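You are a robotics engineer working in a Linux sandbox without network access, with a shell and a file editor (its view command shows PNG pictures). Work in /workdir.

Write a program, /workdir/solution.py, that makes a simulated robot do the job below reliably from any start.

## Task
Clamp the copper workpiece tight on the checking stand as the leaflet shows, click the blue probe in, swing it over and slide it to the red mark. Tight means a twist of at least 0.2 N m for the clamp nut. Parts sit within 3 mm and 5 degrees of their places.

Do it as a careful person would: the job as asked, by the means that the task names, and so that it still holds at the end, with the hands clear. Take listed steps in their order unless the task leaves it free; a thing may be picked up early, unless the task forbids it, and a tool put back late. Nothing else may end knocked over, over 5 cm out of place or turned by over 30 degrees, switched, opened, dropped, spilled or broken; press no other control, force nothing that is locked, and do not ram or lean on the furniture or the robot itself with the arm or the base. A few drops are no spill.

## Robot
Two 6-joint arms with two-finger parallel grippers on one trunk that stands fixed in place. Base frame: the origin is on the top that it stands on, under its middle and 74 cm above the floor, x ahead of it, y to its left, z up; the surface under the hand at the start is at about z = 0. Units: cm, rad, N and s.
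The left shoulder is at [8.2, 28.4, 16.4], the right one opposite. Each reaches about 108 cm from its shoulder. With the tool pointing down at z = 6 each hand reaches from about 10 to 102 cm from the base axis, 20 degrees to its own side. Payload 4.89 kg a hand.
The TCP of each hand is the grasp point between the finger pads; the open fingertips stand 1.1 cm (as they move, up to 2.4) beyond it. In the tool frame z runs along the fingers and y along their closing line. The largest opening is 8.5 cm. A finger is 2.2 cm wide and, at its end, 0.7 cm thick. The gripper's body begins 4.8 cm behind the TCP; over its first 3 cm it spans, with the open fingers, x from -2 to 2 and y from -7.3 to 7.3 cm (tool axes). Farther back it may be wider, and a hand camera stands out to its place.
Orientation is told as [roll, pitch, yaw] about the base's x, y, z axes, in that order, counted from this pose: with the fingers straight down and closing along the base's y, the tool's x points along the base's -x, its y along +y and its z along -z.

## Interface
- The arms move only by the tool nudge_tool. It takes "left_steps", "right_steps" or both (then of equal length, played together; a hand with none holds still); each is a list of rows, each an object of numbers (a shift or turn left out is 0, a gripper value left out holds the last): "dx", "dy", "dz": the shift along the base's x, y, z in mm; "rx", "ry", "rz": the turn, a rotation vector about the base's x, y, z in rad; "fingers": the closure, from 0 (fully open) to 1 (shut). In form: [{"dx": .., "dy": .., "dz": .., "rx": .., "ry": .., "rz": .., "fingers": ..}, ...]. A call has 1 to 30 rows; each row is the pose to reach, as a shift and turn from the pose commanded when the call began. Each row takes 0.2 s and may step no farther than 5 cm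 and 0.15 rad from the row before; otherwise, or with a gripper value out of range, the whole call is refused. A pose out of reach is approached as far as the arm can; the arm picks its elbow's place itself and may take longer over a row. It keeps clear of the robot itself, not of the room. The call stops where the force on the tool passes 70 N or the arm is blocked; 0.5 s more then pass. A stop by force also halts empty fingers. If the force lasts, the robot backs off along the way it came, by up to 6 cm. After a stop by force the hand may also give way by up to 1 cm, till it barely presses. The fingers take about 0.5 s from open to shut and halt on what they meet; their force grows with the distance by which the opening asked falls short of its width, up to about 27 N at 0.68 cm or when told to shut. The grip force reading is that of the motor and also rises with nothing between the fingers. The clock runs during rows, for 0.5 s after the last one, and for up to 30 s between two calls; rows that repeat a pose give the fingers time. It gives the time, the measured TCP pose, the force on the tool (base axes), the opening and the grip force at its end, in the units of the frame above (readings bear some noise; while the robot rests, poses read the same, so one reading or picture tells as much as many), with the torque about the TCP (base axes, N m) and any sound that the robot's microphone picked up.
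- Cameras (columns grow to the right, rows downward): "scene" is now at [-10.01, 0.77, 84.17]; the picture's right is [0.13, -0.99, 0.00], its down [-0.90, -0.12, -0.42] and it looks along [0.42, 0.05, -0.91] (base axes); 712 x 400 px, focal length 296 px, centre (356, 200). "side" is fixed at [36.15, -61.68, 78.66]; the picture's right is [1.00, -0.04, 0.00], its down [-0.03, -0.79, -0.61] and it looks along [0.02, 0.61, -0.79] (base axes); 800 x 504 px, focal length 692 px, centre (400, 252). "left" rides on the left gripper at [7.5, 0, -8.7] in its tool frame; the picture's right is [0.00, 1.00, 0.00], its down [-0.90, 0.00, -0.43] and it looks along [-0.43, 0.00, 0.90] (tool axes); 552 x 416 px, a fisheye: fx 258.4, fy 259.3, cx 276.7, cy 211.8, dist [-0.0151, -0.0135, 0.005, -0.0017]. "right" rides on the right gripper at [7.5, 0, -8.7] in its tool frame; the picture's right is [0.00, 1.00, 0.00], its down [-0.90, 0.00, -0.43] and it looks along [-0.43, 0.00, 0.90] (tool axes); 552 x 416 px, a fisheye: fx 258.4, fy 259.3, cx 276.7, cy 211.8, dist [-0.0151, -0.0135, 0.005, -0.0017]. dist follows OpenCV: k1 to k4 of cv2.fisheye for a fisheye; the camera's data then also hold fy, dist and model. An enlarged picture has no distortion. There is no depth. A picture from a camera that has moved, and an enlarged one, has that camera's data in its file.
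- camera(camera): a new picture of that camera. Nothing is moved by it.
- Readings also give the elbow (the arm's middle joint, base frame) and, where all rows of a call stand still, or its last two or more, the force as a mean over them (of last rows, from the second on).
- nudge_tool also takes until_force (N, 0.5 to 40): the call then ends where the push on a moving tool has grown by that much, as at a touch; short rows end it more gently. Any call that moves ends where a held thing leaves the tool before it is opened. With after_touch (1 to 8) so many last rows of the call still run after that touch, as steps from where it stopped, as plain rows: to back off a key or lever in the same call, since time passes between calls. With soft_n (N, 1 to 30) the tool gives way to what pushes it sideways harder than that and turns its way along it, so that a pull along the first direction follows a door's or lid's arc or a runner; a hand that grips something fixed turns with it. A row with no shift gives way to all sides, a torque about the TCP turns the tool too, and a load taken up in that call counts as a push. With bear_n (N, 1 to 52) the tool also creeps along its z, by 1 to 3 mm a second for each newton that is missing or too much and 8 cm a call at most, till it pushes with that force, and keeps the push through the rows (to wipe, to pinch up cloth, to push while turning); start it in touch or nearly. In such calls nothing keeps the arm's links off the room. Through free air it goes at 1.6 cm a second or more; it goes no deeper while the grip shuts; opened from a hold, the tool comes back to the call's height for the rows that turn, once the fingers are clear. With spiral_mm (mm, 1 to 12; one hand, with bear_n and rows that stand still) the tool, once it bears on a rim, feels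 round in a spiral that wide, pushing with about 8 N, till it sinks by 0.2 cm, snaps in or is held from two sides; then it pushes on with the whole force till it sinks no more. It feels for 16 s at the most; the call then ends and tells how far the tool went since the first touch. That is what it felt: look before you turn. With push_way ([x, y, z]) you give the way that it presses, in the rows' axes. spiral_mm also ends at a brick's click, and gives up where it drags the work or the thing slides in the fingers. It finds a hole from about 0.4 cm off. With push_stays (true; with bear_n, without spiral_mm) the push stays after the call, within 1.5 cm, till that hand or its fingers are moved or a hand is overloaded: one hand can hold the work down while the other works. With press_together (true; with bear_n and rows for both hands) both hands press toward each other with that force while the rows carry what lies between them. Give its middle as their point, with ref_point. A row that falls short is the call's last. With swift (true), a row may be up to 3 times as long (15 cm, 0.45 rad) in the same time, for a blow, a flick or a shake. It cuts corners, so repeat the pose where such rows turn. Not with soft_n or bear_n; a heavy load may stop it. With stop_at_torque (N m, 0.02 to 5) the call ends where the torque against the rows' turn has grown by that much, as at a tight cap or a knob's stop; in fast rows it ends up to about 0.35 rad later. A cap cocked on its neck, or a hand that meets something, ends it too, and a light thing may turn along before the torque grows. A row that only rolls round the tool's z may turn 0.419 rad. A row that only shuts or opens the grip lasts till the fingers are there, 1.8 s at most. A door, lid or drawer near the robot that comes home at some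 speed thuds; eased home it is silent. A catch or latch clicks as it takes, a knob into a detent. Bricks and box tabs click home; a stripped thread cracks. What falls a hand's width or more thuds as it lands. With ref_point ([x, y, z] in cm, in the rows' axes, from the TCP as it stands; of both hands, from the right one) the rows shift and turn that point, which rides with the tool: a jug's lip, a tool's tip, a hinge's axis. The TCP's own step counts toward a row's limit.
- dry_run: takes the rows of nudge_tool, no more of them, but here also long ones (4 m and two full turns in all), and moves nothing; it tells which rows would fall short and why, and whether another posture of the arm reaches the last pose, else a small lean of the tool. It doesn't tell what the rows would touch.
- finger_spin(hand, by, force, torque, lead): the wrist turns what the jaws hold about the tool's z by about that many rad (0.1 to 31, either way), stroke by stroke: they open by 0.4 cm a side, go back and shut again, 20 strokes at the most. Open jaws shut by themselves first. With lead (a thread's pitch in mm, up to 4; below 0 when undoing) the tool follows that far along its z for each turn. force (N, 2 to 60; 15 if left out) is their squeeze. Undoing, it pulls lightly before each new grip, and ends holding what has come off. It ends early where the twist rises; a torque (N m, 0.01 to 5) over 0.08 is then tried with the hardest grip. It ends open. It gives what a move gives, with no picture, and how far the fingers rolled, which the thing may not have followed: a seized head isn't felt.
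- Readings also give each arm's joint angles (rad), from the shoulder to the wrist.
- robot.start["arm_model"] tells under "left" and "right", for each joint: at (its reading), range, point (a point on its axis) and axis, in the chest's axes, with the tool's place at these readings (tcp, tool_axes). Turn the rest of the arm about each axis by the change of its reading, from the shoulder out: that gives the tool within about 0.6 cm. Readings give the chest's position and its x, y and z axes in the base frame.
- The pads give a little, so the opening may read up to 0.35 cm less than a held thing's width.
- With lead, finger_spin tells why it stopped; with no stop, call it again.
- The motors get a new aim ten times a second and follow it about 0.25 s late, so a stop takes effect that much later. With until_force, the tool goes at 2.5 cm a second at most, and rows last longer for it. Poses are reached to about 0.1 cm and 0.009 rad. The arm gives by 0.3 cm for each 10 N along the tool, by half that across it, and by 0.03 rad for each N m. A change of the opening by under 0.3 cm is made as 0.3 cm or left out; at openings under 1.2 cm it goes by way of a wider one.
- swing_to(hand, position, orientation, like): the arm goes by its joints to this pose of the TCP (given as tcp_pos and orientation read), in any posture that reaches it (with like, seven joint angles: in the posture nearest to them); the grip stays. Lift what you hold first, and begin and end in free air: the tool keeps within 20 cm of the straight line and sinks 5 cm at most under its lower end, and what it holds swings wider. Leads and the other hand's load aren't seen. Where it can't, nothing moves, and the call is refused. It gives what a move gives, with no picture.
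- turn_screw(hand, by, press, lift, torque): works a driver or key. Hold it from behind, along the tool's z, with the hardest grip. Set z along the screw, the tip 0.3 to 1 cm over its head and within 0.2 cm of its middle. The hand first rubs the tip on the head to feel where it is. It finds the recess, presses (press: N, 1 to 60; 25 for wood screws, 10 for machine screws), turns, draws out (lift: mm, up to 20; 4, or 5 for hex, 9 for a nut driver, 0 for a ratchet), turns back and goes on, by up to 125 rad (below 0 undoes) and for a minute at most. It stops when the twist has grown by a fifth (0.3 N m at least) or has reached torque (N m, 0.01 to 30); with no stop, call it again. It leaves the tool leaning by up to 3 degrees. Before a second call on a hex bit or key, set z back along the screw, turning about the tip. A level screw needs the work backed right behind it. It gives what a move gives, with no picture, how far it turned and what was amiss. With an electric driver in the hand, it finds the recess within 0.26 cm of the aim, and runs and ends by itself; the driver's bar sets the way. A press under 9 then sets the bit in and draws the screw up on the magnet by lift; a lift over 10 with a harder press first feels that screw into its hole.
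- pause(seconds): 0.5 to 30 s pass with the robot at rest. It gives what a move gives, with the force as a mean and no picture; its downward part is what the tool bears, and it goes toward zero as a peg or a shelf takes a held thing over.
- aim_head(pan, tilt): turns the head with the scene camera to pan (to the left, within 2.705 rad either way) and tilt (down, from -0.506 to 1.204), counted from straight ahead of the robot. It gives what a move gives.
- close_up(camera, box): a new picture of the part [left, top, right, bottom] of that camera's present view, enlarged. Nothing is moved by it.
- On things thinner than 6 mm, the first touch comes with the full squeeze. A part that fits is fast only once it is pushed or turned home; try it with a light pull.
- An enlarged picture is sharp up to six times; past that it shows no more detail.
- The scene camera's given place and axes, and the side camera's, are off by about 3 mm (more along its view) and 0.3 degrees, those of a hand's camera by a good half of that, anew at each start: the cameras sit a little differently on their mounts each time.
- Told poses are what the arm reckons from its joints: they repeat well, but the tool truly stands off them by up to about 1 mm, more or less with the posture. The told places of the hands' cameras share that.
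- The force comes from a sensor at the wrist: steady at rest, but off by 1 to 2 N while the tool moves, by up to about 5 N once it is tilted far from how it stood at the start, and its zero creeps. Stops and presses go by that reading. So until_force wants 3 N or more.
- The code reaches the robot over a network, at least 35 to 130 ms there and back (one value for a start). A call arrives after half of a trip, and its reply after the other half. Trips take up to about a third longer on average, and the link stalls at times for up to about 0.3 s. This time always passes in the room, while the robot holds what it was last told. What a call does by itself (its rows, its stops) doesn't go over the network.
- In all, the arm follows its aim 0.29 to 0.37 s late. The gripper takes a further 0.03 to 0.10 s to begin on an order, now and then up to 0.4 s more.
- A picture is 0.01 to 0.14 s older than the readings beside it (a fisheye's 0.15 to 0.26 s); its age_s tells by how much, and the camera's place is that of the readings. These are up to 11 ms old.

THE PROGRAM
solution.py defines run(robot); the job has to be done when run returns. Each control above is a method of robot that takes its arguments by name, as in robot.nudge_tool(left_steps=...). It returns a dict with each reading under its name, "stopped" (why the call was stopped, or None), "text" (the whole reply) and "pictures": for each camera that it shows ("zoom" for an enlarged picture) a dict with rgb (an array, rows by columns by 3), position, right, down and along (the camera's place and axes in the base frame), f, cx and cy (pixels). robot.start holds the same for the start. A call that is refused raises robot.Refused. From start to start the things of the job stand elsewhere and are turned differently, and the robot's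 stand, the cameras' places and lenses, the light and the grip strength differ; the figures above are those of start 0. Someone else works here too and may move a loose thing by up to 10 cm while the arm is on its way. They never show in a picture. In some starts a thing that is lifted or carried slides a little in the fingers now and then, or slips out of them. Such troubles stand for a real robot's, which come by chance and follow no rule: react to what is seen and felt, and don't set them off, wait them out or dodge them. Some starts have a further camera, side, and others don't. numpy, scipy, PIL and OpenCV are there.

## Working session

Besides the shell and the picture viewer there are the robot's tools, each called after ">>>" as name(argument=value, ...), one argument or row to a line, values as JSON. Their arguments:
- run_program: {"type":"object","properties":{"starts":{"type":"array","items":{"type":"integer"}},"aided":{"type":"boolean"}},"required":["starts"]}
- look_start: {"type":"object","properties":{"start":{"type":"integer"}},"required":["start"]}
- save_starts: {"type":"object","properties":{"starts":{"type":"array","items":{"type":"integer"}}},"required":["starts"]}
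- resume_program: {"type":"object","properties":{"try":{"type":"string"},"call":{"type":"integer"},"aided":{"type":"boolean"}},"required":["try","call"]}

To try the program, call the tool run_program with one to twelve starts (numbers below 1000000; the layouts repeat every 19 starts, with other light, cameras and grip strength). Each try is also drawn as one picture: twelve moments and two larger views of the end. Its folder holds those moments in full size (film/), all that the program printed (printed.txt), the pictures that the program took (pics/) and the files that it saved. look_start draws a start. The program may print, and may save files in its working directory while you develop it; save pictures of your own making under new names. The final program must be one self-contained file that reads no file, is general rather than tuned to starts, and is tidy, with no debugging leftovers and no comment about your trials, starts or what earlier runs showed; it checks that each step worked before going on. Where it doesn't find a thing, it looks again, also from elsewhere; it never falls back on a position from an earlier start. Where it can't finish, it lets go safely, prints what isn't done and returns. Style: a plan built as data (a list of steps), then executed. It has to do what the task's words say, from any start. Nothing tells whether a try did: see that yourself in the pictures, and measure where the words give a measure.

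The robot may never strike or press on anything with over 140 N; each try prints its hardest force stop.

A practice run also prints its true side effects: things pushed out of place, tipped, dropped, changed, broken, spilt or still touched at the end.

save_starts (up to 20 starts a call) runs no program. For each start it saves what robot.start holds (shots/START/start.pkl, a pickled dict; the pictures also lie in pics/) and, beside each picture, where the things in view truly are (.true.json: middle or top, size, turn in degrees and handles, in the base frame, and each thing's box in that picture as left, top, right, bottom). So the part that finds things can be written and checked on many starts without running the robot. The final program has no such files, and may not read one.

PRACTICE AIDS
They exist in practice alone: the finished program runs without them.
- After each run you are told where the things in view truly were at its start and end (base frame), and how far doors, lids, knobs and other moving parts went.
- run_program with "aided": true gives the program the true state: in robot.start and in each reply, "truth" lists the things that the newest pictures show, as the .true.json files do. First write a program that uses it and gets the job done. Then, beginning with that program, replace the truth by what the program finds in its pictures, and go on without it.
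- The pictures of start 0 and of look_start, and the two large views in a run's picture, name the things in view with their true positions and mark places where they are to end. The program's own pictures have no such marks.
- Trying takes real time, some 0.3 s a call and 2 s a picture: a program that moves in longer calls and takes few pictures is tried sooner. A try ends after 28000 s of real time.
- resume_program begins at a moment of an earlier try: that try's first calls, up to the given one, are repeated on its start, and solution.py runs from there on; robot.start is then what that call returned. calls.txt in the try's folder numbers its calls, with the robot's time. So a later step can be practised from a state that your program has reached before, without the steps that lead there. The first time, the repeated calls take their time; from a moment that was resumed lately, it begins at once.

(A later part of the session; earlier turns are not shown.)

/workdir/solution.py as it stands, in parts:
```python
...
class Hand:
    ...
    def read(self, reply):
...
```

```bash
cd /workdir; cat src/60_worker.py
```

```text
# ------------------------------------------- getting about, looking, handling

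LOOKOUT = (48, 26, 44)      # the left hand's place while the head looks at the table
ASIDE = (45, 50, 38)        # its place while the right hand works
HUB = (28, 0, 0)            # over this point either hand can turn freely
STANDOFF = 7.0


class Worker:
    """The two hands at the bench, and their skills."""

    def __init__(self, robot):
        self.robot = robot
        self.sounds = []
        self.hands = [Hand(robot, name, self.sounds) for name in ("left", "right")]
        self.bench = Bench()
        self.head_mount = np.zeros(6)
        self.surveyed = False   # whether the bench's loose parts are up to date

    # -- getting about

    def routes(self, hand, goal):
        """Paths to the goal, as low as they can be: straight, then by the hub."""
        solids = self.bench.solids()

        def room(*path):
            return gaps(hand.balls(subdivided(path, 1.5, 0.1), hand.width, True), solids).min()

        def leg(start, end, lowest):
            for z in np.arange(lowest, max(lowest + 1, 45), 1.5):
                ends = [at_height(start, z), at_height(end, z)]
                if room(*ends) > 1.4:
                    return ends
            return ends

        start = hand.pose
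        hub_in, hub_out = (pose_of(HUB, *pose[3:]) for pose in (start, goal))
        yield [*leg(start, goal, max(start[2], goal[2])), goal]
        for lowest in (goal[2], 28):
            yield [*leg(start, hub_in, start[2]), *leg(hub_in, hub_out, max(lowest, goal[2])),
                   *leg(hub_out, goal, goal[2]), goal]

    def travel(self, hand, goal, *then):
        """Go to the goal, if it and the poses after it can be reached; tells whether."""
        for path in self.routes(hand, goal):
            if hand.can_follow([*path, *then]):
                if not hand.follow(path):
                    raise Trouble(f"the {hand.name} hand was stopped on its way: {hand.stopped}")
                return True
        return False

    def park(self, hand, place):
        goal = pose_of(np.multiply(place, (1, hand.side, 1)))
        if np.linalg.norm(hand.pose - goal) > 1 and not self.travel(hand, goal):
            raise Trouble(f"the {hand.name} arm cannot get out of the way")

    def hands_for(self, point):
        """The nearer hand, then the other one, each with the bench to itself."""
        for hand, idle in (self.hands, self.hands[::-1])[::1 if point[1] > -3 else -1]:
            self.park(idle, ASIDE)
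            yield hand

    def approach(self, hand, targets, starts, costs, width, solids):
        """Go to the start of the best way in to a target that is clear and in reach.

        Returns that target's index, or None.
        """
        stages = [shifted(targets, share * (starts - targets)[:, :3] + 0.25 * UP)
                  for share in (0, 0.15, 0.3, 0.5, 0.75, 1)]
        room = np.min([gaps(hand.balls(stage, width), solids) for stage in stages], 0)
        twist = abs(targets[:, 3] - hand.heading(targets))
        costs = (costs + (np.maximum(1.5 - room, 0) ** 2).sum(1) + 0.1 * twist ** 2
                 + 0.2 * np.minimum(abs(targets[:, 3] - hand.pose[3]), 0.5))
        costs[(room.min(1) < 0.2) | (twist > 2.9)] = np.inf
        wrists = backed(targets, 24)[:, :3]
        for _ in range(40):
            index = costs.argmin()
            start, target = starts[index], targets[index]
            if np.isinf(costs[index]):
                break
            if np.linalg.norm(hand.pose - start) < 1.0 and hand.can_follow([start, target]):
                hand.settle(start)
                return index
            if hand.may_reach(target) and self.travel(hand, start, target):
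                log("approach", hand.name, target, "room", room[index].min(), "cost", costs[index], "try", _)  #DEV
                return index
            alike = np.linalg.norm(wrists - wrists[index], axis=1) < 3
            costs += np.where(abs(targets[:, 3] - target[3]) < 0.3, np.inf, 3.0) ** alike - 1
        log("no approach", hand.name, targets[0], "tries", _, "room", room.min(1).max())  #DEV
        return None

    def withdraw(self, hand, distance=STANDOFF):
        if not hand.follow([backed(hand.pose, distance)], 2.0):
            raise Trouble(f"the {hand.name} hand was stopped drawing back: {hand.stopped}")

    # -- looking

    def head_views(self, *areas):
        """With the arms out of sight, an enlarged picture of each area from the head."""
        for hand in sorted(self.hands, key=lambda hand: hand.pose[2]):
            self.park(hand, LOOKOUT)
        return head_views(self.robot, self.head_mount, areas)

    def survey(self):
        xs, ys = np.linspace(*AREA[:, 0], 4), np.linspace(*AREA[:, 1], 3)
        tiles = [np.array([[xs[i] - 2, ys[j] - 2], [xs[i + 1] + 3, ys[j + 1] + 2]])
                 for i in range(3) for j in range(2)]
        overview, *views = self.head_views(OVERVIEW, *tiles)
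        self.bench.find_loose(overview, views)
        self.surveyed = True
        log("survey", *(f"{p.name} {[(round(float(s), 2), q.round(1).tolist()) for s, q in f]}" for p, f in self.bench.loose.items()))  #DEV

    def look_round(self, part, spot):
        """Look for a part with a hand's camera, from above a spot on the table."""
        poses = np.vstack([with_yaws((spot + 22 * UP)[None], around(2.4, 0.4), lean) for lean in (0, 0.3)])
        poses = shifted(poses, -0.7 * (axes_of(poses) @ Hand.CAMERA) * [1, 1, 0])
        bench = self.bench
        for hand in self.hands_for(spot):
            hand.open_to(OPEN)
            if self.approach(hand, poses, poses, 3 * poses[:, 4], OPEN, bench.solids()) is not None:
                view = hand.look(spot, 14)
                found = bench.search_all(part, view, area_round(spot, 13))
                bench.rank(part, found + bench.loose[part])
                log("look round", spot, [(round(float(s), 2), q.round(1).tolist()) for s, q in bench.loose[part]])  #DEV
                note("round", view, part=part.name, hand=hand.pose, spot=spot)  #DEV
                return

    def locate(self, part):
        """The best (score, pose) of a loose part, looked for all over the table if need be."""
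        bench = self.bench
        if not self.surveyed:
            self.survey()
        start, bench.lost_at = bench.lost_at, None
        if start is None:
            start = bench.stand[:3]
        else:
            self.look_round(part, start)
        spots = start + grid(ORIGIN, x=around(64, 16), y=around(80, 16))[:, :3]
        spots = spots[((spots[:, :2] > AREA[0]) & (spots[:, :2] < AREA[1])).all(1)
                      & (leaflet_solid(bench.leaflet).distance(spots) > -2)]
        for spot in spots[np.argsort(np.linalg.norm(spots - start, axis=1))]:
            if not bench.loose[part]:
                self.look_round(part, spot)
        if not bench.loose[part]:
            self.surveyed, bench.doubted = False, []
            raise Trouble(f"the {part.name} is nowhere to be seen")
        return bench.loose[part][0]

    def lose_track(self, pose):
        """Note that a part is somewhere near this pose, and others may have moved."""
        self.bench.lost_at, self.surveyed = pose[:3] * [1, 1, 0], False

    def examine(self, hand, part, pose):
        """A part's exact pose from close by, or None if it is not about there."""
        view = hand.look(pose[:3], max(part.half) + 3)
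        score, seen = best_of(self.bench.search_all(part, view, area_round(pose, 3)))
        if seen is not None:
            spread = [0.2, 0.2, 0, 0.05 * part.has_heading(seen), 0]
            seen = polished(view, part.outline, seen, spread, 0.06)[1]
        log("examine", part.name, score, seen, None if seen is None else seen - pose)  #DEV
        note("examine", view, part=part.name, hand=hand.pose, pose=seen)  #DEV
        return seen if score > part.match else None

    # -- handling

    def reach_over(self, part, pose):
        """Bring a hand in line with its grip on a part; returns the hand and that grip, or None."""
        grips = part.grips(pose, self.bench.floor_under(pose))
        starts, leans = backed(grips, STANDOFF), abs(grips[:, 4])
        solids = self.bench.solids(but=pose)
        eyes = starts[:, :3] + axes_of(starts) @ Hand.CAMERA
        costs = 12.0 * (leans == 0) if pose[4] else 8 * (leans > 0) + 6 * leans
        costs += 2.0 * (gaps(sight_lines(eyes, pose[:3]), solids).min(1) < 0.5)
        for other in self.bench.blocked:
            costs += 6.0 * ((np.linalg.norm(grips[:, :3] - other[:3], axis=1) < 1.5)
                            & (abs(wrapped(grips[:, 3] - other[3], np.pi)) < 0.5))
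        for hand in self.hands_for(pose):
            for play in (0.7, 0.35):
                width = 2 * (part.half[1] + play)
                if abs(hand.width - width) > 0.3:
                    hand.open_to(width)
                index = self.approach(hand, grips, starts, costs, width, solids)
                if index is not None:
                    return hand, grips[index]
        return None

    def line_up(self, part):
        """Get a hand over a part, as seen from close by; returns the hand, its grip and the part's pose."""
        for _ in range(10):
            score, pose = self.locate(part)
            hand, grip = self.reach_over(part, pose) or (None, None)
            seen = hand and self.examine(hand, part, pose)
            if seen is None:
                self.bench.doubt(part, pose)
                if hand and part.is_sure(score):
                    self.lose_track(pose)
                continue
            self.bench.replace(part, pose, seen)
            shift, turn = seen[:3] - pose[:3], wrapped(seen[3] - pose[3], np.pi) * part.has_heading(seen)
            if np.linalg.norm(shift) < 0.3 and abs(turn) < 0.1:
                return hand, shifted(grip, shift) + [0, 0, 0, turn, 0], seen
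        raise Trouble(f"no hand gets at the {part.name}")

    def pick_up(self, part):
        """Find a part, grip it and lift it; returns the hand."""
        hand, grip, pose = self.line_up(part)
        hand.settle(backed(grip, STANDOFF))
        reached = hand.feel(grip) < 0.3
        if reached:
            hand.shut()
        else:
            self.bench.blocked.append(grip)
        log("gripped", hand.pose, hand.pose - grip, hand.width, hand.force, _G)  #DEV
        if not (reached and hand.spans(part)):
            self.let_go(hand)
            self.lose_track(pose)
            raise Trouble(f"the fingers did not get round the {part.name}")
        hand.hold = Hold.between(hand.pose, part, pose)
        self.bench.replace(part, pose, None)
        lifted = shifted(hand.pose, UP)
        hand.follow([lifted, backed(lifted, 5 if part is PROBE else 2.5)], 1.0)
        self.measure_hold(hand)
        return hand

    def measure_hold(self, hand):
        """See how the part sits in the fingers now."""
        part, local = hand.hold.part, hand.hold.local
        view = hand.look(carried(hand.pose, local)[:3], max(part.half) + 1.5)
        hand.check_grip()

        def fitted(start, spread):
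            values = fit(lambda v: [(view, part.outline, carried(hand.pose, v))], start, spread,
                         (0.08, 0.05, 0.03))
            return view.score(part.outline, carried(hand.pose, values), 0.03)[0], values

        reach = 0.2 * max(part.half) + 0.8
        trials = grid(local, x=around(reach, 0.12), z=around(reach, 0.12), pitch=around(0.4, 0.08))
        rough = trials[view.score(part.outline, carried(hand.pose, trials), 0.08).argmax()]
        firm = fitted(local, [0.1, 0.03, 0.02, 0, 0.005])
        slid = fitted(rough, [0.3, 0.03, 0.3, 0, 0.1])
        log("hold", part.name, local, "firm", firm[0], firm[1] - local, "slid", slid[0], slid[1] - local, hand.width)  #DEV
        note("hold", view, part=part.name, hand=hand.pose, local=local, width=hand.width)  #DEV
        hand.hold.local = (slid if slid[0] > firm[0] + 0.3 else firm)[1] * [1, 0, 1, 1, 1]

    def carry_over(self, hand, seat, height, solids):
        """Carry the held part to this height over its seat; returns the hand's yaw."""
        targets = hand.hold.hand_poses(seat)
        width = hand.width + 1.2
        index = self.approach(hand, targets, shifted(targets, height * UP), 0, width, solids)
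        if index is None:
            return None
        return targets[index, 3]

    def let_go(self, hand):
        """Open the fingers a little and draw the hand back."""
        hand.open_to(min(hand.width + 1.2, OPEN))
        hand.hold = None
        self.withdraw(hand)

    def lower(self, hand, home, entry, push):
        """Lower the held part till it bears, feeling for the way in if it catches.

        Tells whether it got home.
        """
        hand.settle(shifted(home, (entry + 0.8) * UP))
        hand.wait()
        free_force = hand.force
        hand.feel(shifted(home, -0.5 * UP), 4.0, 0.15)
        log("touch", hand.pose - home, hand.force - free_force, bool(hand.stopped))  #DEV
        hand.press(push)
        log("press", hand.pose - home, hand.force - free_force, bool(hand.stopped))  #DEV
        if entry and hand.pose[2] - home[2] > 0.5:
            hand.press(push, spiral_mm=4)
            log("spiral", hand.pose - home, hand.force - free_force, hand.stopped, hand.text[-300:])  #DEV
        hand.ease(free_force)
        hand.check_grip()
        return hand.pose[2] - home[2] < 0.5

    def resting_places(self, hand):
        """Where the held part may be left, as (pose, entry): upright if it can be."""
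        part, bench = hand.hold.part, self.bench
        if part is PROBE:
            yield from ((at_height(holder.pose, part.perch), 4.0) for holder in bench.holder)
        spots = level_grid(np.array([[16, -20], [44, 22]]), 1.0, 2.0).reshape(-1, 3)
        room = np.min([solid.distance(spots) for solid in bench.solids()[1:]], 0)
        costs = (0.03 * np.linalg.norm(spots - hand.pose[:3], axis=1)
                 + 0.1 * np.maximum(abs(spots[:, 1]) - 10, 0) - np.minimum(room, part.half[0] + 8))
        yaw = bench.stand[3] + np.copysign(QUARTER, np.sin(hand.pose[3] + hand.hold.local[3]))
        for z, pitch in part.rests:
            for _, spot in best_apart(spots, -costs, 5, 4):
                yield pose_of((*spot[:2], z), yaw, pitch), 0

    def set_down(self, hand):
        """Leave the held part where it is safe and can be picked up again."""
        part = hand.hold.part
        for place, entry in self.resting_places(hand):
            yaw = self.carry_over(hand, shifted(place, 0.3 * UP), entry + 2.5, self.bench.solids(but=place))
            if yaw is None:
                continue
            self.measure_hold(hand)
            if self.lower(hand, hand.hold.hand_pose(place, yaw), entry, 3) or not entry:
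                pose = carried(hand.pose, hand.hold.local)
                log("set down", pose, hand.force)  #DEV
                self.let_go(hand)
                self.bench.replace(part, None, pose_of((*pose[:2], place[2]), pose[3], place[4]))
                return
        raise Trouble(f"there is no free spot for the {part.name}")
```

```bash
cd /workdir; cat src/70_job.py src/90_plan.py src/95_dev.py
```

```text
# ----------------------------------------------------------------- the job

FIRM_TWIST = 0.38       # N m
SWING_SLACK = 0.015     # rad


@dataclass
class Seat:
    """Where a part goes on the stand, and how it goes in."""
    part: Part
    spot: tuple     # its middle once it is in, in the stand's axes
    entry: float    # how far it goes in after it first meets its counterpart
    push: float     # N
    yaw: float = 0.0


class Job(Worker):
    """The steps of the job."""

    twist = 0.0     # the most that the nut has been felt to take

    def get_bearings(self):
        """Find the stand and the leaflet, and gauge each camera on the stand."""
        for hand in self.hands:
            hand.follow([at_height(hand.pose, max(hand.pose[2], 42))])
        for hand in self.hands:
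            hand.follow([pose_of(np.multiply(LOOKOUT, (1, hand.side, 1)))])
        overview, = head_views(self.robot, np.zeros(6), [OVERVIEW])
        views = chain([overview], (hand.look(np.mean(AREA, 0) @ np.eye(2, 3), 40) for hand in self.hands))
        view = next((view for view in views if self.bench.find_fixtures(view)), None)
        if view is None:
            raise Trouble("the checking stand and the leaflet are not to be seen")
        self.bench.swing = self.bench.find_swing_arm(view)[1][3] - self.bench.stand[3]
        for hand in self.hands_for(self.bench.stand):
            self.gauge_hand(hand)

        def sighting(mount):
            overview.correct(mount)
            return [(overview, STAND, self.bench.stand)]

        self.head_mount = fit(sighting, np.zeros(6), [0.3, 0.3, 0.5] + [0.005] * 3, (0.35, 0.2, 0.15))
        overview.correct(self.head_mount)
        self.bench.swing = self.bench.find_swing_arm(view)[1][3] - self.bench.stand[3]
        log("bearings", self.bench.stand, self.bench.leaflet, np.degrees(self.bench.swing))  #DEV

    def gauge_hand(self, hand):
        """Views of the stand from several sides tell its pose and the camera's mount."""
        stand, views = self.bench.stand, []
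        for yaw, z in ((0, 26), (1.5, 17.5), (0, 17.5), (-1.5, 17.5)):
            if self.travel(hand, pose_of(point_on(stand, (-5.5, 0, z)), yaw * hand.side)):
                views.append(hand.look(point_on(stand, (-3.5, 0, PLATE_TOP)), 11))

        def sightings(values):
            for view in views:
                view.correct(values[5:])
            return [(view, STAND, values[:5]) for view in views]

        if len(views) < 3:
            raise Trouble(f"the {hand.name} hand cannot look at the stand")
        values = fit(sightings, [*stand, *hand.mount], [0.5, 0.5, 0, 0.02, 0, 0.2, 0.2, 0.25] + [0.004] * 3,
                     (0.3, 0.2, 0.12, 0.07, 0.04))
        scores = [view.score(outline, pose, 0.04)[0] for view, outline, pose in sightings(values)]
        log("gauge", hand.name, values[:5], values[5:8], 1000 * values[8:], np.array(scores))  #DEV
        if min(scores) < 0.5:
            raise Trouble(f"the {hand.name} camera does not show the stand clearly")
        self.bench.stand = hand.stand = values[:5]
        hand.mount = values[5:]

    def bring(self, part, seat_of, height):
        """Fetch a part and hold it at this height over its seat, with a straight grip.

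        Returns the hand and its pose for the part in the seat.
        """
        for _ in range(4):
            hand = self.pick_up(part)
            if hand.hold.is_straight() or part is PROBE:
                yaw = self.carry_over(hand, seat_of(hand), height, self.bench.solids())
                if yaw is not None:
                    self.measure_hold(hand)
                    if hand.hold.is_straight() or part is PROBE:
                        return hand, yaw
            self.set_down(hand)
        raise Trouble(f"the {part.name} cannot be held straight over its place")

    def insert(self, hand, home, entry, push):
        if not self.lower(hand, home, entry, push):
            raise Trouble(f"the {hand.hold.part.name} does not go in")

    def check_seat(self, hand, part, seat):
        """Make sure that the part is in its seat, looking from several sides if need be."""
        outline = part.outline.above(PLATE_TOP - seat[2])
        spread = [0.05, 0.05, 0.3, 0.02 * part.has_heading(seat), 0]
        for pose in hand.pose + np.outer((0, 0.9, -0.9), (0, 0, 0, 1, 0)):
            if np.allclose(pose, hand.pose) or self.travel(hand, pose):
                view = hand.look(seat[:3], max(part.half) + 2)
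                score, seen = polished(view, outline, seat, spread, 0.1)
                log("seated", part.name, score, seen - seat)  #DEV
                note("seated", view, part=part.name, hand=hand.pose, pose=seat)  #DEV
                if score > part.match and np.linalg.norm(seen[:3] - seat[:3]) < 0.25:
                    self.bench.note_fitted(part, seat)
                    return
        self.lose_track(seat)
        raise Trouble(f"the {part.name} is not in its place")

    def fit_part(self, seat):
        def seat_of(hand):
            return moved(hand.stand, seat.spot) + [0, 0, 0, seat.yaw, 0]

        hand, yaw = self.bring(seat.part, seat_of, seat.entry + 2)
        self.insert(hand, hand.hold.hand_pose(seat_of(hand), yaw), seat.entry, seat.push)
        self.let_go(hand)
        self.check_seat(hand, seat.part, seat_of(hand))

    def screw_on(self, seat):
        """Stand the nut on the stud's end, and run it down till it turns no more."""
        def seat_of(hand):
            return moved(hand.stand, seat.spot)

        hand, yaw = self.bring(NUT, lambda hand: shifted(seat_of(hand), seat.entry * UP), 2)
        home = hand.hold.hand_pose(seat_of(hand), yaw)
        self.insert(hand, shifted(home, seat.entry * UP), 0, seat.push)
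        hand.hold = None
        for _ in range(5):
            self.twist = hand.spin(12, 15, FIRM_TWIST)
            log("spin", self.twist, hand.pose - home, hand.force)  #DEV
            if self.twist:
                break
            hand.settle(at_height(hand.pose, max(hand.pose[2], home[2] + 0.1)))
        self.withdraw(hand)
        self.check_seat(hand, NUT, seat_of(hand))

    def tighten(self, needed):
        """Give the nut more strokes, gripped by all its height; then try it with that twist."""
        nut = self.bench.place_of(NUT)
        hand = min(self.hands, key=lambda hand: np.linalg.norm(hand.pose[:3] - nut[:3]))
        grips = with_yaws((nut[:3] + (finger_reach(2.6) - 0.58) * UP)[None], around(1.6, 0.2))
        hand.open_to(3.8)
        index = self.approach(hand, grips, backed(grips, 3), 0, 3.8, self.bench.solids(but=nut))
        if index is None or hand.feel(grips[index]) > 0.3:
            raise Trouble("the fingers do not get round the nut")

        def strokes(depth, angle, torque):
            hand.settle(pose_of(grips[index, :3] - depth * UP, hand.pose[3]))
            return hand.spin(angle, 60, torque)

        for _ in range(3):
            if strokes(0.22, 2.5, FIRM_TWIST) >= FIRM_TWIST:
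                break
        self.twist = max(self.twist, strokes(0, 1, needed))
        log("tighten", self.twist, hand.pose, hand.force)  #DEV
        self.withdraw(hand)
        note("nut", hand.look(nut[:3], 3), hand=hand.pose)  #DEV
        if self.twist < needed:
            raise Trouble(f"the nut has not been felt to take a twist of {needed} N m")

    def watch_swing_arm(self, hand):
        """Read the arm's angle with a hand's camera; returns the view and the arm's frame."""
        bench = self.bench
        view = hand.look(point_on(bench.arm_frame(), (-7, 0, SCALE_TOP)), 9)
        score, frame = bench.find_swing_arm(view)
        log("swing arm", score, frame - bench.arm_frame(0), np.degrees(frame[3] - bench.stand[3]))  #DEV
        note("swing", view, hand=hand.pose, frame=frame)  #DEV
        if score < 0.45:
            raise Trouble("the swing arm is not to be seen clearly")
        bench.set_swing(frame[3] - bench.stand[3], bench.travel)
        return view, frame

    def click_in(self, seat):
        bench = self.bench
        hand, yaw = self.bring(PROBE, lambda _: moved(bench.slide_frame(), seat.spot), seat.entry + 3)
        view, frame = self.watch_swing_arm(hand)
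        score, slide = find_slide(view, frame)
        log("slide", score, slide - frame)  #DEV
        if score < 0.3:
            raise Trouble("the probe's socket is not to be seen clearly")
        bench.set_swing(bench.swing, np.linalg.norm(slide[:2] - frame[:2]))
        socket = moved(slide, seat.spot)
        home = hand.hold.hand_pose(socket, yaw)
        self.insert(hand, home, seat.entry, 8)
        free_force = hand.force
        if hand.hold.is_straight():
            hand.press(seat.push)
            log("click", hand.pose - home, hand.force)  #DEV
            hand.ease(free_force)
        self.let_go(hand)
        self.check_seat(hand, PROBE, socket)

    def press_home(self, push):
        """If the probe's catch has not been heard to take, press on the probe's end."""
        top = shifted(self.bench.place_of(PROBE), (PROBE.half[2] + finger_reach(0)) * UP)
        tops = with_yaws(top[None, :3], around(1.6, 0.4))
        if self.clicked():
            return
        for hand in self.hands_for(top):
            hand.shut()
            solids = self.bench.solids(but=self.bench.place_of(PROBE))
            index = self.approach(hand, tops, backed(tops, 3), 0, 0, solids)
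            if index is not None:
                hand.feel(backed(tops[index], -0.5))
                hand.press(push)
                log("press home", hand.pose - tops[index], hand.force)  #DEV
                self.withdraw(hand, 3)
                break
        if not self.clicked():
            raise Trouble("the probe has not clicked in")

    def clicked(self):
        """Whether the last thing heard from the probe's catch was that it took."""
        return [sound for sound in self.sounds if sound in ("snap", "pop")][-1:] == ["snap"]

    def swing_home(self):
        bench = self.bench

        def at_knob(swing):
            return moved(bench.arm_frame(swing), (*KNOB, KNOB_TOP + 0.8))

        for hand in self.hands_for(at_knob(bench.swing)):
            hand.open_to(2.4)
            over = backed(at_knob(bench.swing), 6)
            if self.travel(hand, over, *(at_knob(swing) for swing in np.linspace(bench.swing, 0, 4))):
                break
        else:
            raise Trouble("no hand can swing the arm")
        self.watch_swing_arm(hand)
        hand.settle(backed(at_knob(bench.swing), 3))
        hand.wait()
        free_force = hand.force
        if hand.feel(at_knob(bench.swing)) > 0.3:
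            raise Trouble("the fingers do not get round the knob")
        arc = [*np.arange(bench.swing, 0.05, -0.035), *np.arange(0.05, -0.1, -0.01)]
        hand.play(np.array([at_knob(swing) for swing in arc]), until_force=7)
        log("swung", hand.pose - at_knob(0), hand.force - free_force, bool(hand.stopped))  #DEV
        hand.ease(free_force)
        bench.set_swing(max(hand.pose[3] - bench.stand[3], 0), bench.travel)
        self.let_go(hand)
        self.watch_swing_arm(hand)
        if abs(bench.swing) > SWING_SLACK:
            raise Trouble("the arm has not swung all the way")

    def way_to_mark(self, hand):
        """How far outward the slide has to go for its pointer to meet the red mark."""
        view, frame = self.watch_swing_arm(hand)
        mark, pointer = (place_on_scale(view, frame, colour) for colour in ("red", "yellow"))
        log("mark", mark, pointer)  #DEV
        if mark is None or pointer is None:
            raise Trouble("the pointer and the red mark are not to be seen")
        self.bench.set_swing(self.bench.swing, pointer + SOCKET[0])
        return mark - pointer

    def slide_to_mark(self):
        """Push the probe along with the open fingers either side of it."""
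        bench, play = self.bench, 0.5

        def at_probe(way=0.0):
            return moved(bench.slide_frame(), (SOCKET[0] - way, SOCKET[1], 12.6)) + [0, 0, 0, QUARTER, 0]

        for hand in self.hands_for(shifted(at_probe(), (0, -20, 0))):
            hand.open_to(2 * (PROBE.half[1] + play))
            if self.travel(hand, backed(at_probe(), STANDOFF), at_probe()):
                break
        else:
            raise Trouble("no hand can reach the probe")
        way, lags = self.way_to_mark(hand), {1: play - 0.1, -1: play - 0.1}
        for _ in range(5):
            if abs(way) < 0.07:
                break
            direction, goal = np.sign(way), at_probe(way)
            hand.settle(backed(at_probe(), 6))
            if hand.feel(at_probe()) > 0.3:
                raise Trouble("the fingers do not get round the probe")
            hand.feel(at_probe(way + direction * lags[direction]), 10, 0.15)
            log("slid", hand.pose - goal, hand.force)  #DEV
            hand.follow([goal, backed(goal, STANDOFF)], 1.0)
            way = self.way_to_mark(hand)
            lags[direction] += np.clip(direction * way, -0.2, 0.2)
        if abs(way) > 0.15:
            raise Trouble("the pointer does not stay at the red mark")

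    def clear_hands(self):
        for hand in sorted(self.hands, key=lambda hand: hand.pose[2]):
            self.park(hand, LOOKOUT)

    def recover(self):
        """After a step has gone wrong: empty the hands safely and draw them back."""
        for hand in self.hands:
            hand.wait()
            if hand.hold and hand.width < 0.4:
                hand.hold = None
                self.lose_track(hand.pose)
            if hand.hold:
                hand.follow([shifted(hand.pose, 3 * UP)], 1.0)
                self.set_down(hand)
            elif hand.pose[2] < 25:
                hand.follow([backed(hand.pose, STANDOFF)], 2.0)


# ---------------------------------------------------------------- the plan

PLAN = [
    ("find the checking stand", Job.get_bearings),
    ("put in the first pin", Job.fit_part, Seat(PIN, (*HOLES[0], 2.1), entry=1.4, push=12)),
    ("put in the second pin", Job.fit_part, Seat(PIN, (*HOLES[1], 2.1), entry=1.4, push=12)),
    ("lay the workpiece on the pins", Job.fit_part,
     Seat(WORKPIECE, (*np.mean(HOLES, 0), 2.8), entry=2.3, push=12, yaw=-QUARTER)),
    ("put the washer on the stud", Job.fit_part, Seat(WASHER, (*STUD, 3.4), entry=1.1, push=5)),
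    ("screw the nut on", Job.screw_on, Seat(NUT, (*STUD, 4.35), entry=0.68, push=5)),
    ("tighten the nut", Job.tighten, 0.2),
    ("put the probe in its socket", Job.click_in, Seat(PROBE, (*SOCKET, 9.8), entry=5.0, push=23)),
    ("see that the probe has clicked in", Job.press_home, 28),
    ("swing the probe over", Job.swing_home),
    ("slide the probe to the red mark", Job.slide_to_mark),
    ("clear the hands", Job.clear_hands),
]
ATTEMPTS = 6


def attempt(job, title, action, *arguments):
    """Carry out one step, trying again after a mishap; tells whether it is done."""
    for _ in range(ATTEMPTS):
        try:
            action(job, *arguments)
            print(f"Done: {title}.")
            return True
        except (Trouble, job.robot.Refused) as trouble:
            print(f"Setback while trying to {title}: {trouble}.")
        try:
            job.recover()
        except (Trouble, job.robot.Refused) as trouble:
            print(f"Setback while clearing the hands: {trouble}.")
    return False


def run(robot):
    job = Job(robot)
    dev_start(job)  #DEV
    for number, step in enumerate(PLAN):
        if not attempt(job, *step):
            print("Not done:", "; ".join(title for title, *_ in PLAN[number:]) + ".")
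            return
    print("The job is done.")
#DEVFILE
np.set_printoptions(suppress=True, linewidth=200, precision=2)
_J = []
_T = []
_G = []
def dev_start(job):
    import time
    _J[:] = [job, time.time(), 0]
    r = job.robot
    class Counting:
        def __getattr__(self, k):
            v = getattr(r, k)
            if not callable(v) or k == "Refused": return v
            def call(**kw):
                _J[2] += 1
                out = v(**kw)
                if "clock" in out: _J[3:] = [out["clock"]]
                if out.get("truth"): _T[:] = out["truth"]
                _G[:] = [out.get("left_grasp_force"), out.get("right_grasp_force")]
                if out.get("stopped") and "as much as was asked" not in str(out["stopped"]) and k != "finger_spin": log("STOP", k, out["stopped"])
                if "heard" in out["text"]: log("HEARD", k, [l for l in out["text"].split("\n") if "heard" in l])
                return out
            return call
    job.robot = Counting()
    for h in job.hands: h.robot = job.robot
def log(*a):
    if _J: print("[%d %.0f]" % (_J[2], (_J[3:] or [0])[0]), *(round(float(v), 2) if isinstance(v, (float, np.floating)) else v for v in a))
_N = []
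def note(kind, view, **data):
    import pickle
    if not _J: return
    pic = dict(view.picture); pic["rgb"] = cv2.imencode(".png", np.asarray(pic["rgb"], np.uint8))[1]
    _N.append(dict(kind=kind, call=_J[2], picture=pic, mount=view.mount, stand=_J[0].bench.stand, truth=list(_T), **data))
    pickle.dump(_N, open("notes.pkl", "wb"))
```

```bash
cd /workdir; sh tmp/build.sh; python -c "import ast;ast.parse(open('solution.py').read())"; cat tmp/build.sh
```

```text
cd /workdir
if [ "$1" = final ]; then cat $(grep -L DEVFILE src/*.py) | grep -v '#DEV' > solution.py; else cat src/*.py > solution.py; fi
python3 -c "import solution"
```

>>> run_program(
  starts=[42,44],
  aided=true,
)

```text
start 42: the program ran to its end; ended at 981 s after 444 calls; force stops 0; side effects: none; picture: runs/036_start42/film.png
truly, at the start (base frame, cm): locating pin middle [26.1, -9.7, 1.5], turned 64.0 degrees; locating pin middle [41.1, 7.8, 1.5], turned -87.0 degrees; copper test workpiece middle [12.3, 8.2, 0.8], turned 45.0 degrees; clamp washer middle [44.5, 10.5, 2.1], turned -90.0 degrees; clamp nut middle [21.0, 1.5, 0.8], turned 89.0 degrees; gauging probe middle [27.0, -23.0, 6.6], turned -90.0 degrees; notebook middle [60.0, 35.0, 0.7], turned -84.0 degrees; probe leaflet middle [60.4, -14.8, 13.3], turned -96.0 degrees; probe slide middle [40.9, -16.8, 7.9], slid to 0.0 (shut 0.0, open 4.2); swing arm middle [42.3, -15.3, 8.0], turned to 80.0 degrees (shut 0.0, open 80.0); scrap tray middle [36.0, -45.8, 1.5], turned -90.0 degrees; clogged element middle [41.0, -57.0, 2.8], turned -90.0 degrees
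truly, at the end (base frame, cm): locating pin middle [33.0, -10.3, 2.1], turned 59.0 degrees; locating pin middle [33.0, -0.7, 2.1], turned -179.0 degrees; copper test workpiece middle [33.0, -5.4, 2.8], turned -90.0 degrees; clamp washer middle [33.0, -3.8, 3.4], turned -151.0 degrees; clamp nut middle [33.0, -3.9, 4.3], turned -70.0 degrees; gauging probe middle [33.0, -7.7, 9.8], turned -170.0 degrees; probe leaflet middle [60.4, -14.8, 13.3], turned -96.0 degrees; swing arm middle [37.6, -10.1, 8.0], turned to 0.1 degrees (shut 0.0, open 80.0); probe slide middle [33.0, -9.1, 7.9], slid to 2.77 (shut 0.0, open 4.2)
truly, parts that move: probe slide slides from 0 (shut) to 42 (open) mm: 0 at the start, 0 to 29.5 on the way, 27.7 at the end; swing arm turns from 0 (shut) to 80 (open) degrees: 80 at the start, -0 to 80 on the way, 0.1 at the end
2 -1.27  0.   -0.08] 2.27
[307 763] approach right [ 39.61 -16.67  15.07  -0.    -0.  ] room 3.98 cost 0.01 try 0
[309 764] hold probe [-0.01  0.   -5.27  0.    0.  ] firm 0.67 [-0.03  0.03  0.02  0.   -0.  ] slid 0.42 [ 1.74  0.04 -1.26  0.   -0.08] 2.27
[311 766] swing arm 0.92 [0.02 0.   0.   1.4  0.  ] 79.97
[311 766] slide 0.68 [0.02 0.01 0.   0.   0.  ]
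[318 781] touch [ 0.05  0.02  0.14 -0.    0.  ] [-0.3 -0.7  1.5] True
[319 783] press [ 0.03  0.03  0.13 -0.    0.  ] [ 0.3 -1.2  6.1] False
[322 788] HEARD nudge_tool ['heard: snap']
[322 788] click [ 0.07  0.01  0.04 -0.   -0.  ] [-2.1 -1.6 21.4]
[329 795] seated probe 1.0 [ 0.04 -0.06  0.03  0.    0.  ]
Done: put the probe in its socket.
Done: see that the probe has clicked in.
[334 801] swing arm 0.89 [0.01 0.04 0.   1.39 0.  ] 79.75
[343 823] swung [ 0.07  0.54 -0.01 -0.06  0.01] [ 0.5 -4.4  1.2] True
[349 828] swing arm 0.86 [ 0.01 -0.01  0.   -0.    0.  ] -0.06
Done: swing the probe over.
[354 836] swing arm 0.77 [ 0.  0.  0. -0.  0.] -0.01
[354 836] mark 9.97 7.25
[362 852] slid [-0.43  0.03  0.    0.01  0.01] [ 3.6 -0.8  0.6]
[365 856] swing arm 0.85 [-0.01 -0.02  0.    0.    0.  ] 0.04
[365 856] mark 10.03 9.81
[371 867] slid [-0.5  -0.04  0.02  0.    0.  ] [ 3.3 -0.2  0.1]
[374 871] swing arm 0.81 [-0.03  0.02  0.    0.    0.  ] 0.06
[374 871] mark 10.01 9.94
[380 882] slid [-0.55  0.03 -0.04  0.    0.  ] [ 3.5  0.9 -0.4]
[383 886] swing arm 0.85 [-0.01  0.01  0.    0.    0.  ] 0.08
[383 886] mark 10.04 9.95
[389 897] slid [-0.71  0.01  0.   -0.    0.  ] [ 3.3 -0.4  0.3]
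[392 901] swing arm 0.89 [0.01 0.02 0.   0.   0.  ] 0.08
[392 901] mark 9.97 10.16
[399 912] slid [ 0.34 -0.   -0.06 -0.    0.  ] [-2.1  0.8  0.5]
[402 916] swing arm 0.88 [-0. -0.  0.  0.  0.] 0.09
[402 916] mark 9.98 10.13
Setback while trying to slide the probe to the red mark: the pointer does not stay at the red mark.
[410 925] swing arm 0.86 [ 0.01 -0.03  0.    0.    0.  ] 0.07
[410 925] mark 10.0 10.15
[417 937] slid [ 0.36 -0.03 -0.01 -0.    0.  ] [-1.3  0.   0.5]
[420 940] swing arm 0.88 [-0.02  0.01  0.    0.    0.  ] 0.11
[420 940] mark 10.0 10.15
[427 952] slid [ 0.45  0.02 -0.04 -0.    0.  ] [-3.  -0.5  0.6]
[430 956] swing arm 0.87 [-0.01 -0.    0.    0.    0.  ] 0.08
[430 956] mark 9.99 10.07
[436 967] slid [ 0.55  0.03 -0.03 -0.    0.  ] [-2.3  0.4  1.7]
[439 971] swing arm 0.85 [-0.  0.  0.  0.  0.] 0.1
[439 971] mark 10.02 9.97
Done: slide the probe to the red mark.
Done: clear the hands.
The job is done.

start 44: the program ran to its end; ended at 960 s after 520 calls; force stops 0; side effects: none; picture: runs/036_start44/film.png
truly, at the start (base frame, cm): locating pin middle [41.4, 12.3, 1.5], turned -6.0 degrees; locating pin middle [22.0, -12.5, 0.5], turned -117.0 degrees; copper test workpiece middle [26.2, 23.1, 0.8], turned -79.0 degrees; clamp washer middle [39.5, 5.5, 2.1], turned -90.0 degrees; clamp nut middle [32.3, 3.1, 0.8], turned 31.0 degrees; gauging probe middle [22.0, -28.0, 6.6], turned -90.0 degrees; probe leaflet middle [55.5, -13.2, 13.3], turned -90.0 degrees; swing arm middle [37.3, -20.3, 8.0], turned to 80.0 degrees (shut 0.0, open 80.0); notebook middle [55.0, 30.0, 0.7], turned -84.0 degrees; probe slide middle [35.9, -21.8, 7.9], slid to 0.0 (shut 0.0, open 4.2)
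truly, at the end (base frame, cm): locating pin middle [28.0, -15.3, 2.1], turned -11.0 degrees; locating pin middle [28.0, -5.7, 2.1], turned -76.0 degrees; copper test workpiece middle [28.0, -10.4, 2.8], turned -90.0 degrees; clamp washer middle [28.0, -8.9, 3.4], turned -139.0 degrees; clamp nut middle [28.0, -8.9, 4.3], turned -61.0 degrees; gauging probe middle [28.0, -12.7, 9.8], turned -170.0 degrees; probe leaflet middle [55.5, -13.2, 13.3], turned -90.0 degrees; swing arm middle [32.6, -15.1, 8.0], turned to 0.1 degrees (shut 0.0, open 80.0); probe slide middle [28.0, -14.1, 7.9], slid to 2.84 (shut 0.0, open 4.2); notebook middle [55.0, 30.0, 0.7], turned -84.0 degrees
truly, parts that move: swing arm turns from 0 (shut) to 80 (open) degrees: 80 at the start, -0 to 80 on the way, 0.1 at the end; probe slide slides from 0 (shut) to 42 (open) mm: 0 at the start, 0 to 28.4 on the way, 28.4 at the end
bout 0.34 N m']
[397 720] spin 0.34 [ 0.06  0.01  0.17 -0.13  0.01] [-0.3  0.3  0. ]
[400 723] seated nut 0.92 [-0.01  0.    0.    0.    0.  ]
Done: screw the nut on.
[404 726] approach left [27.94 -8.89  6.15 -1.2   0.  ] room 0.93 cost 0.36 try 0
[410 751] spin text ['fingers rolled: 2.496', 'strokes: 3']
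[415 773] spin text ['fingers rolled: 2.496', 'strokes: 3']
[420 798] spin text ['fingers rolled: 2.496', 'strokes: 3']
[425 815] spin text ['fingers rolled: 0.0', 'strokes: 2', 'stopped: the twist at the wrist rose to the torque asked for']
[425 815] tighten 0.34 [27.96 -8.91  6.15 -2.56  0.01] [-0.3 -0.4 -0.1]
Done: tighten the nut.
[435 830] approach right [ 22.   -28.12  11.89   0.     0.  ] room 5.26 cost 0.0 try 0
[437 831] examine probe 0.94 [ 22.05 -28.04   6.6    0.     0.  ] [0.04 0.09 0.   0.   0.  ]
[445 844] gripped [ 22.02 -28.04  11.85   0.01   0.01] [-0.03 -0.   -0.04  0.01  0.01] 2.29 [-1.3 -0.4  1. ] [0.0, 28.3]
[448 847] hold probe [ 0.06  0.   -5.25  0.   -0.01] firm 0.62 [ 0.01 -0.05  0.02  0.    0.01] slid 0.44 [ 1.83 -0.   -1.24  0.   -0.08] 2.29
[451 851] approach right [ 34.45 -21.64  15.03  -0.     0.  ] room 3.95 cost 0.01 try 0
[453 852] hold probe [ 0.07 -0.   -5.23  0.   -0.  ] firm 0.55 [-0.01 -0.02  0.02  0.    0.  ] slid 0.42 [ 1.86  0.03 -1.28  0.   -0.08] 2.29
[455 854] swing arm 0.99 [-0.01  0.01  0.    1.4   0.  ] 80.15
[455 854] slide 0.67 [0.02 0.   0.   0.   0.  ]
[462 869] touch [-0.02  0.    0.12 -0.   -0.  ] [1.4 0.4 1.5] True
[463 871] press [ 0.02  0.02  0.1  -0.   -0.  ] [-0.7 -0.3  9.3] False
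[466 875] HEARD nudge_tool ['heard: snap']
[466 875] click [ 0.08  0.   -0.02 -0.   -0.01] [-5.1 -1.1 22.2]
[472 881] seated probe 1.02 [-0.01 -0.03 -0.04  0.    0.  ]
Done: put the probe in its socket.
Done: see that the probe has clicked in.
[477 887] swing arm 0.86 [-0.   -0.    0.    1.39  0.  ] 79.4
[486 907] swung [ 0.04  0.54  0.01 -0.06  0.  ] [ 0.  -3.6 -0.5] True
[491 912] swing arm 0.86 [-0.01 -0.    0.    0.    0.  ] 0.08
Done: swing the probe over.
[496 918] swing arm 0.85 [-0.01  0.02  0.    0.    0.  ] 0.13
[496 918] mark 9.96 7.25
[503 932] slid [-0.37  0.    0.01  0.   -0.  ] [ 2.  -1.1  1.9]
[506 936] swing arm 0.89 [-0.01 -0.01  0.    0.    0.  ] 0.24
[506 936] mark 10.01 9.8
[512 946] slid [-0.56  0.   -0.05 -0.    0.01] [ 2. -2.  0.]
[515 950] swing arm 0.91 [-0.02  0.02  0.    0.    0.  ] 0.21
[515 950] mark 9.98 10.02
Done: slide the probe to the red mark.
Done: clear the hands.
The job is done.
```

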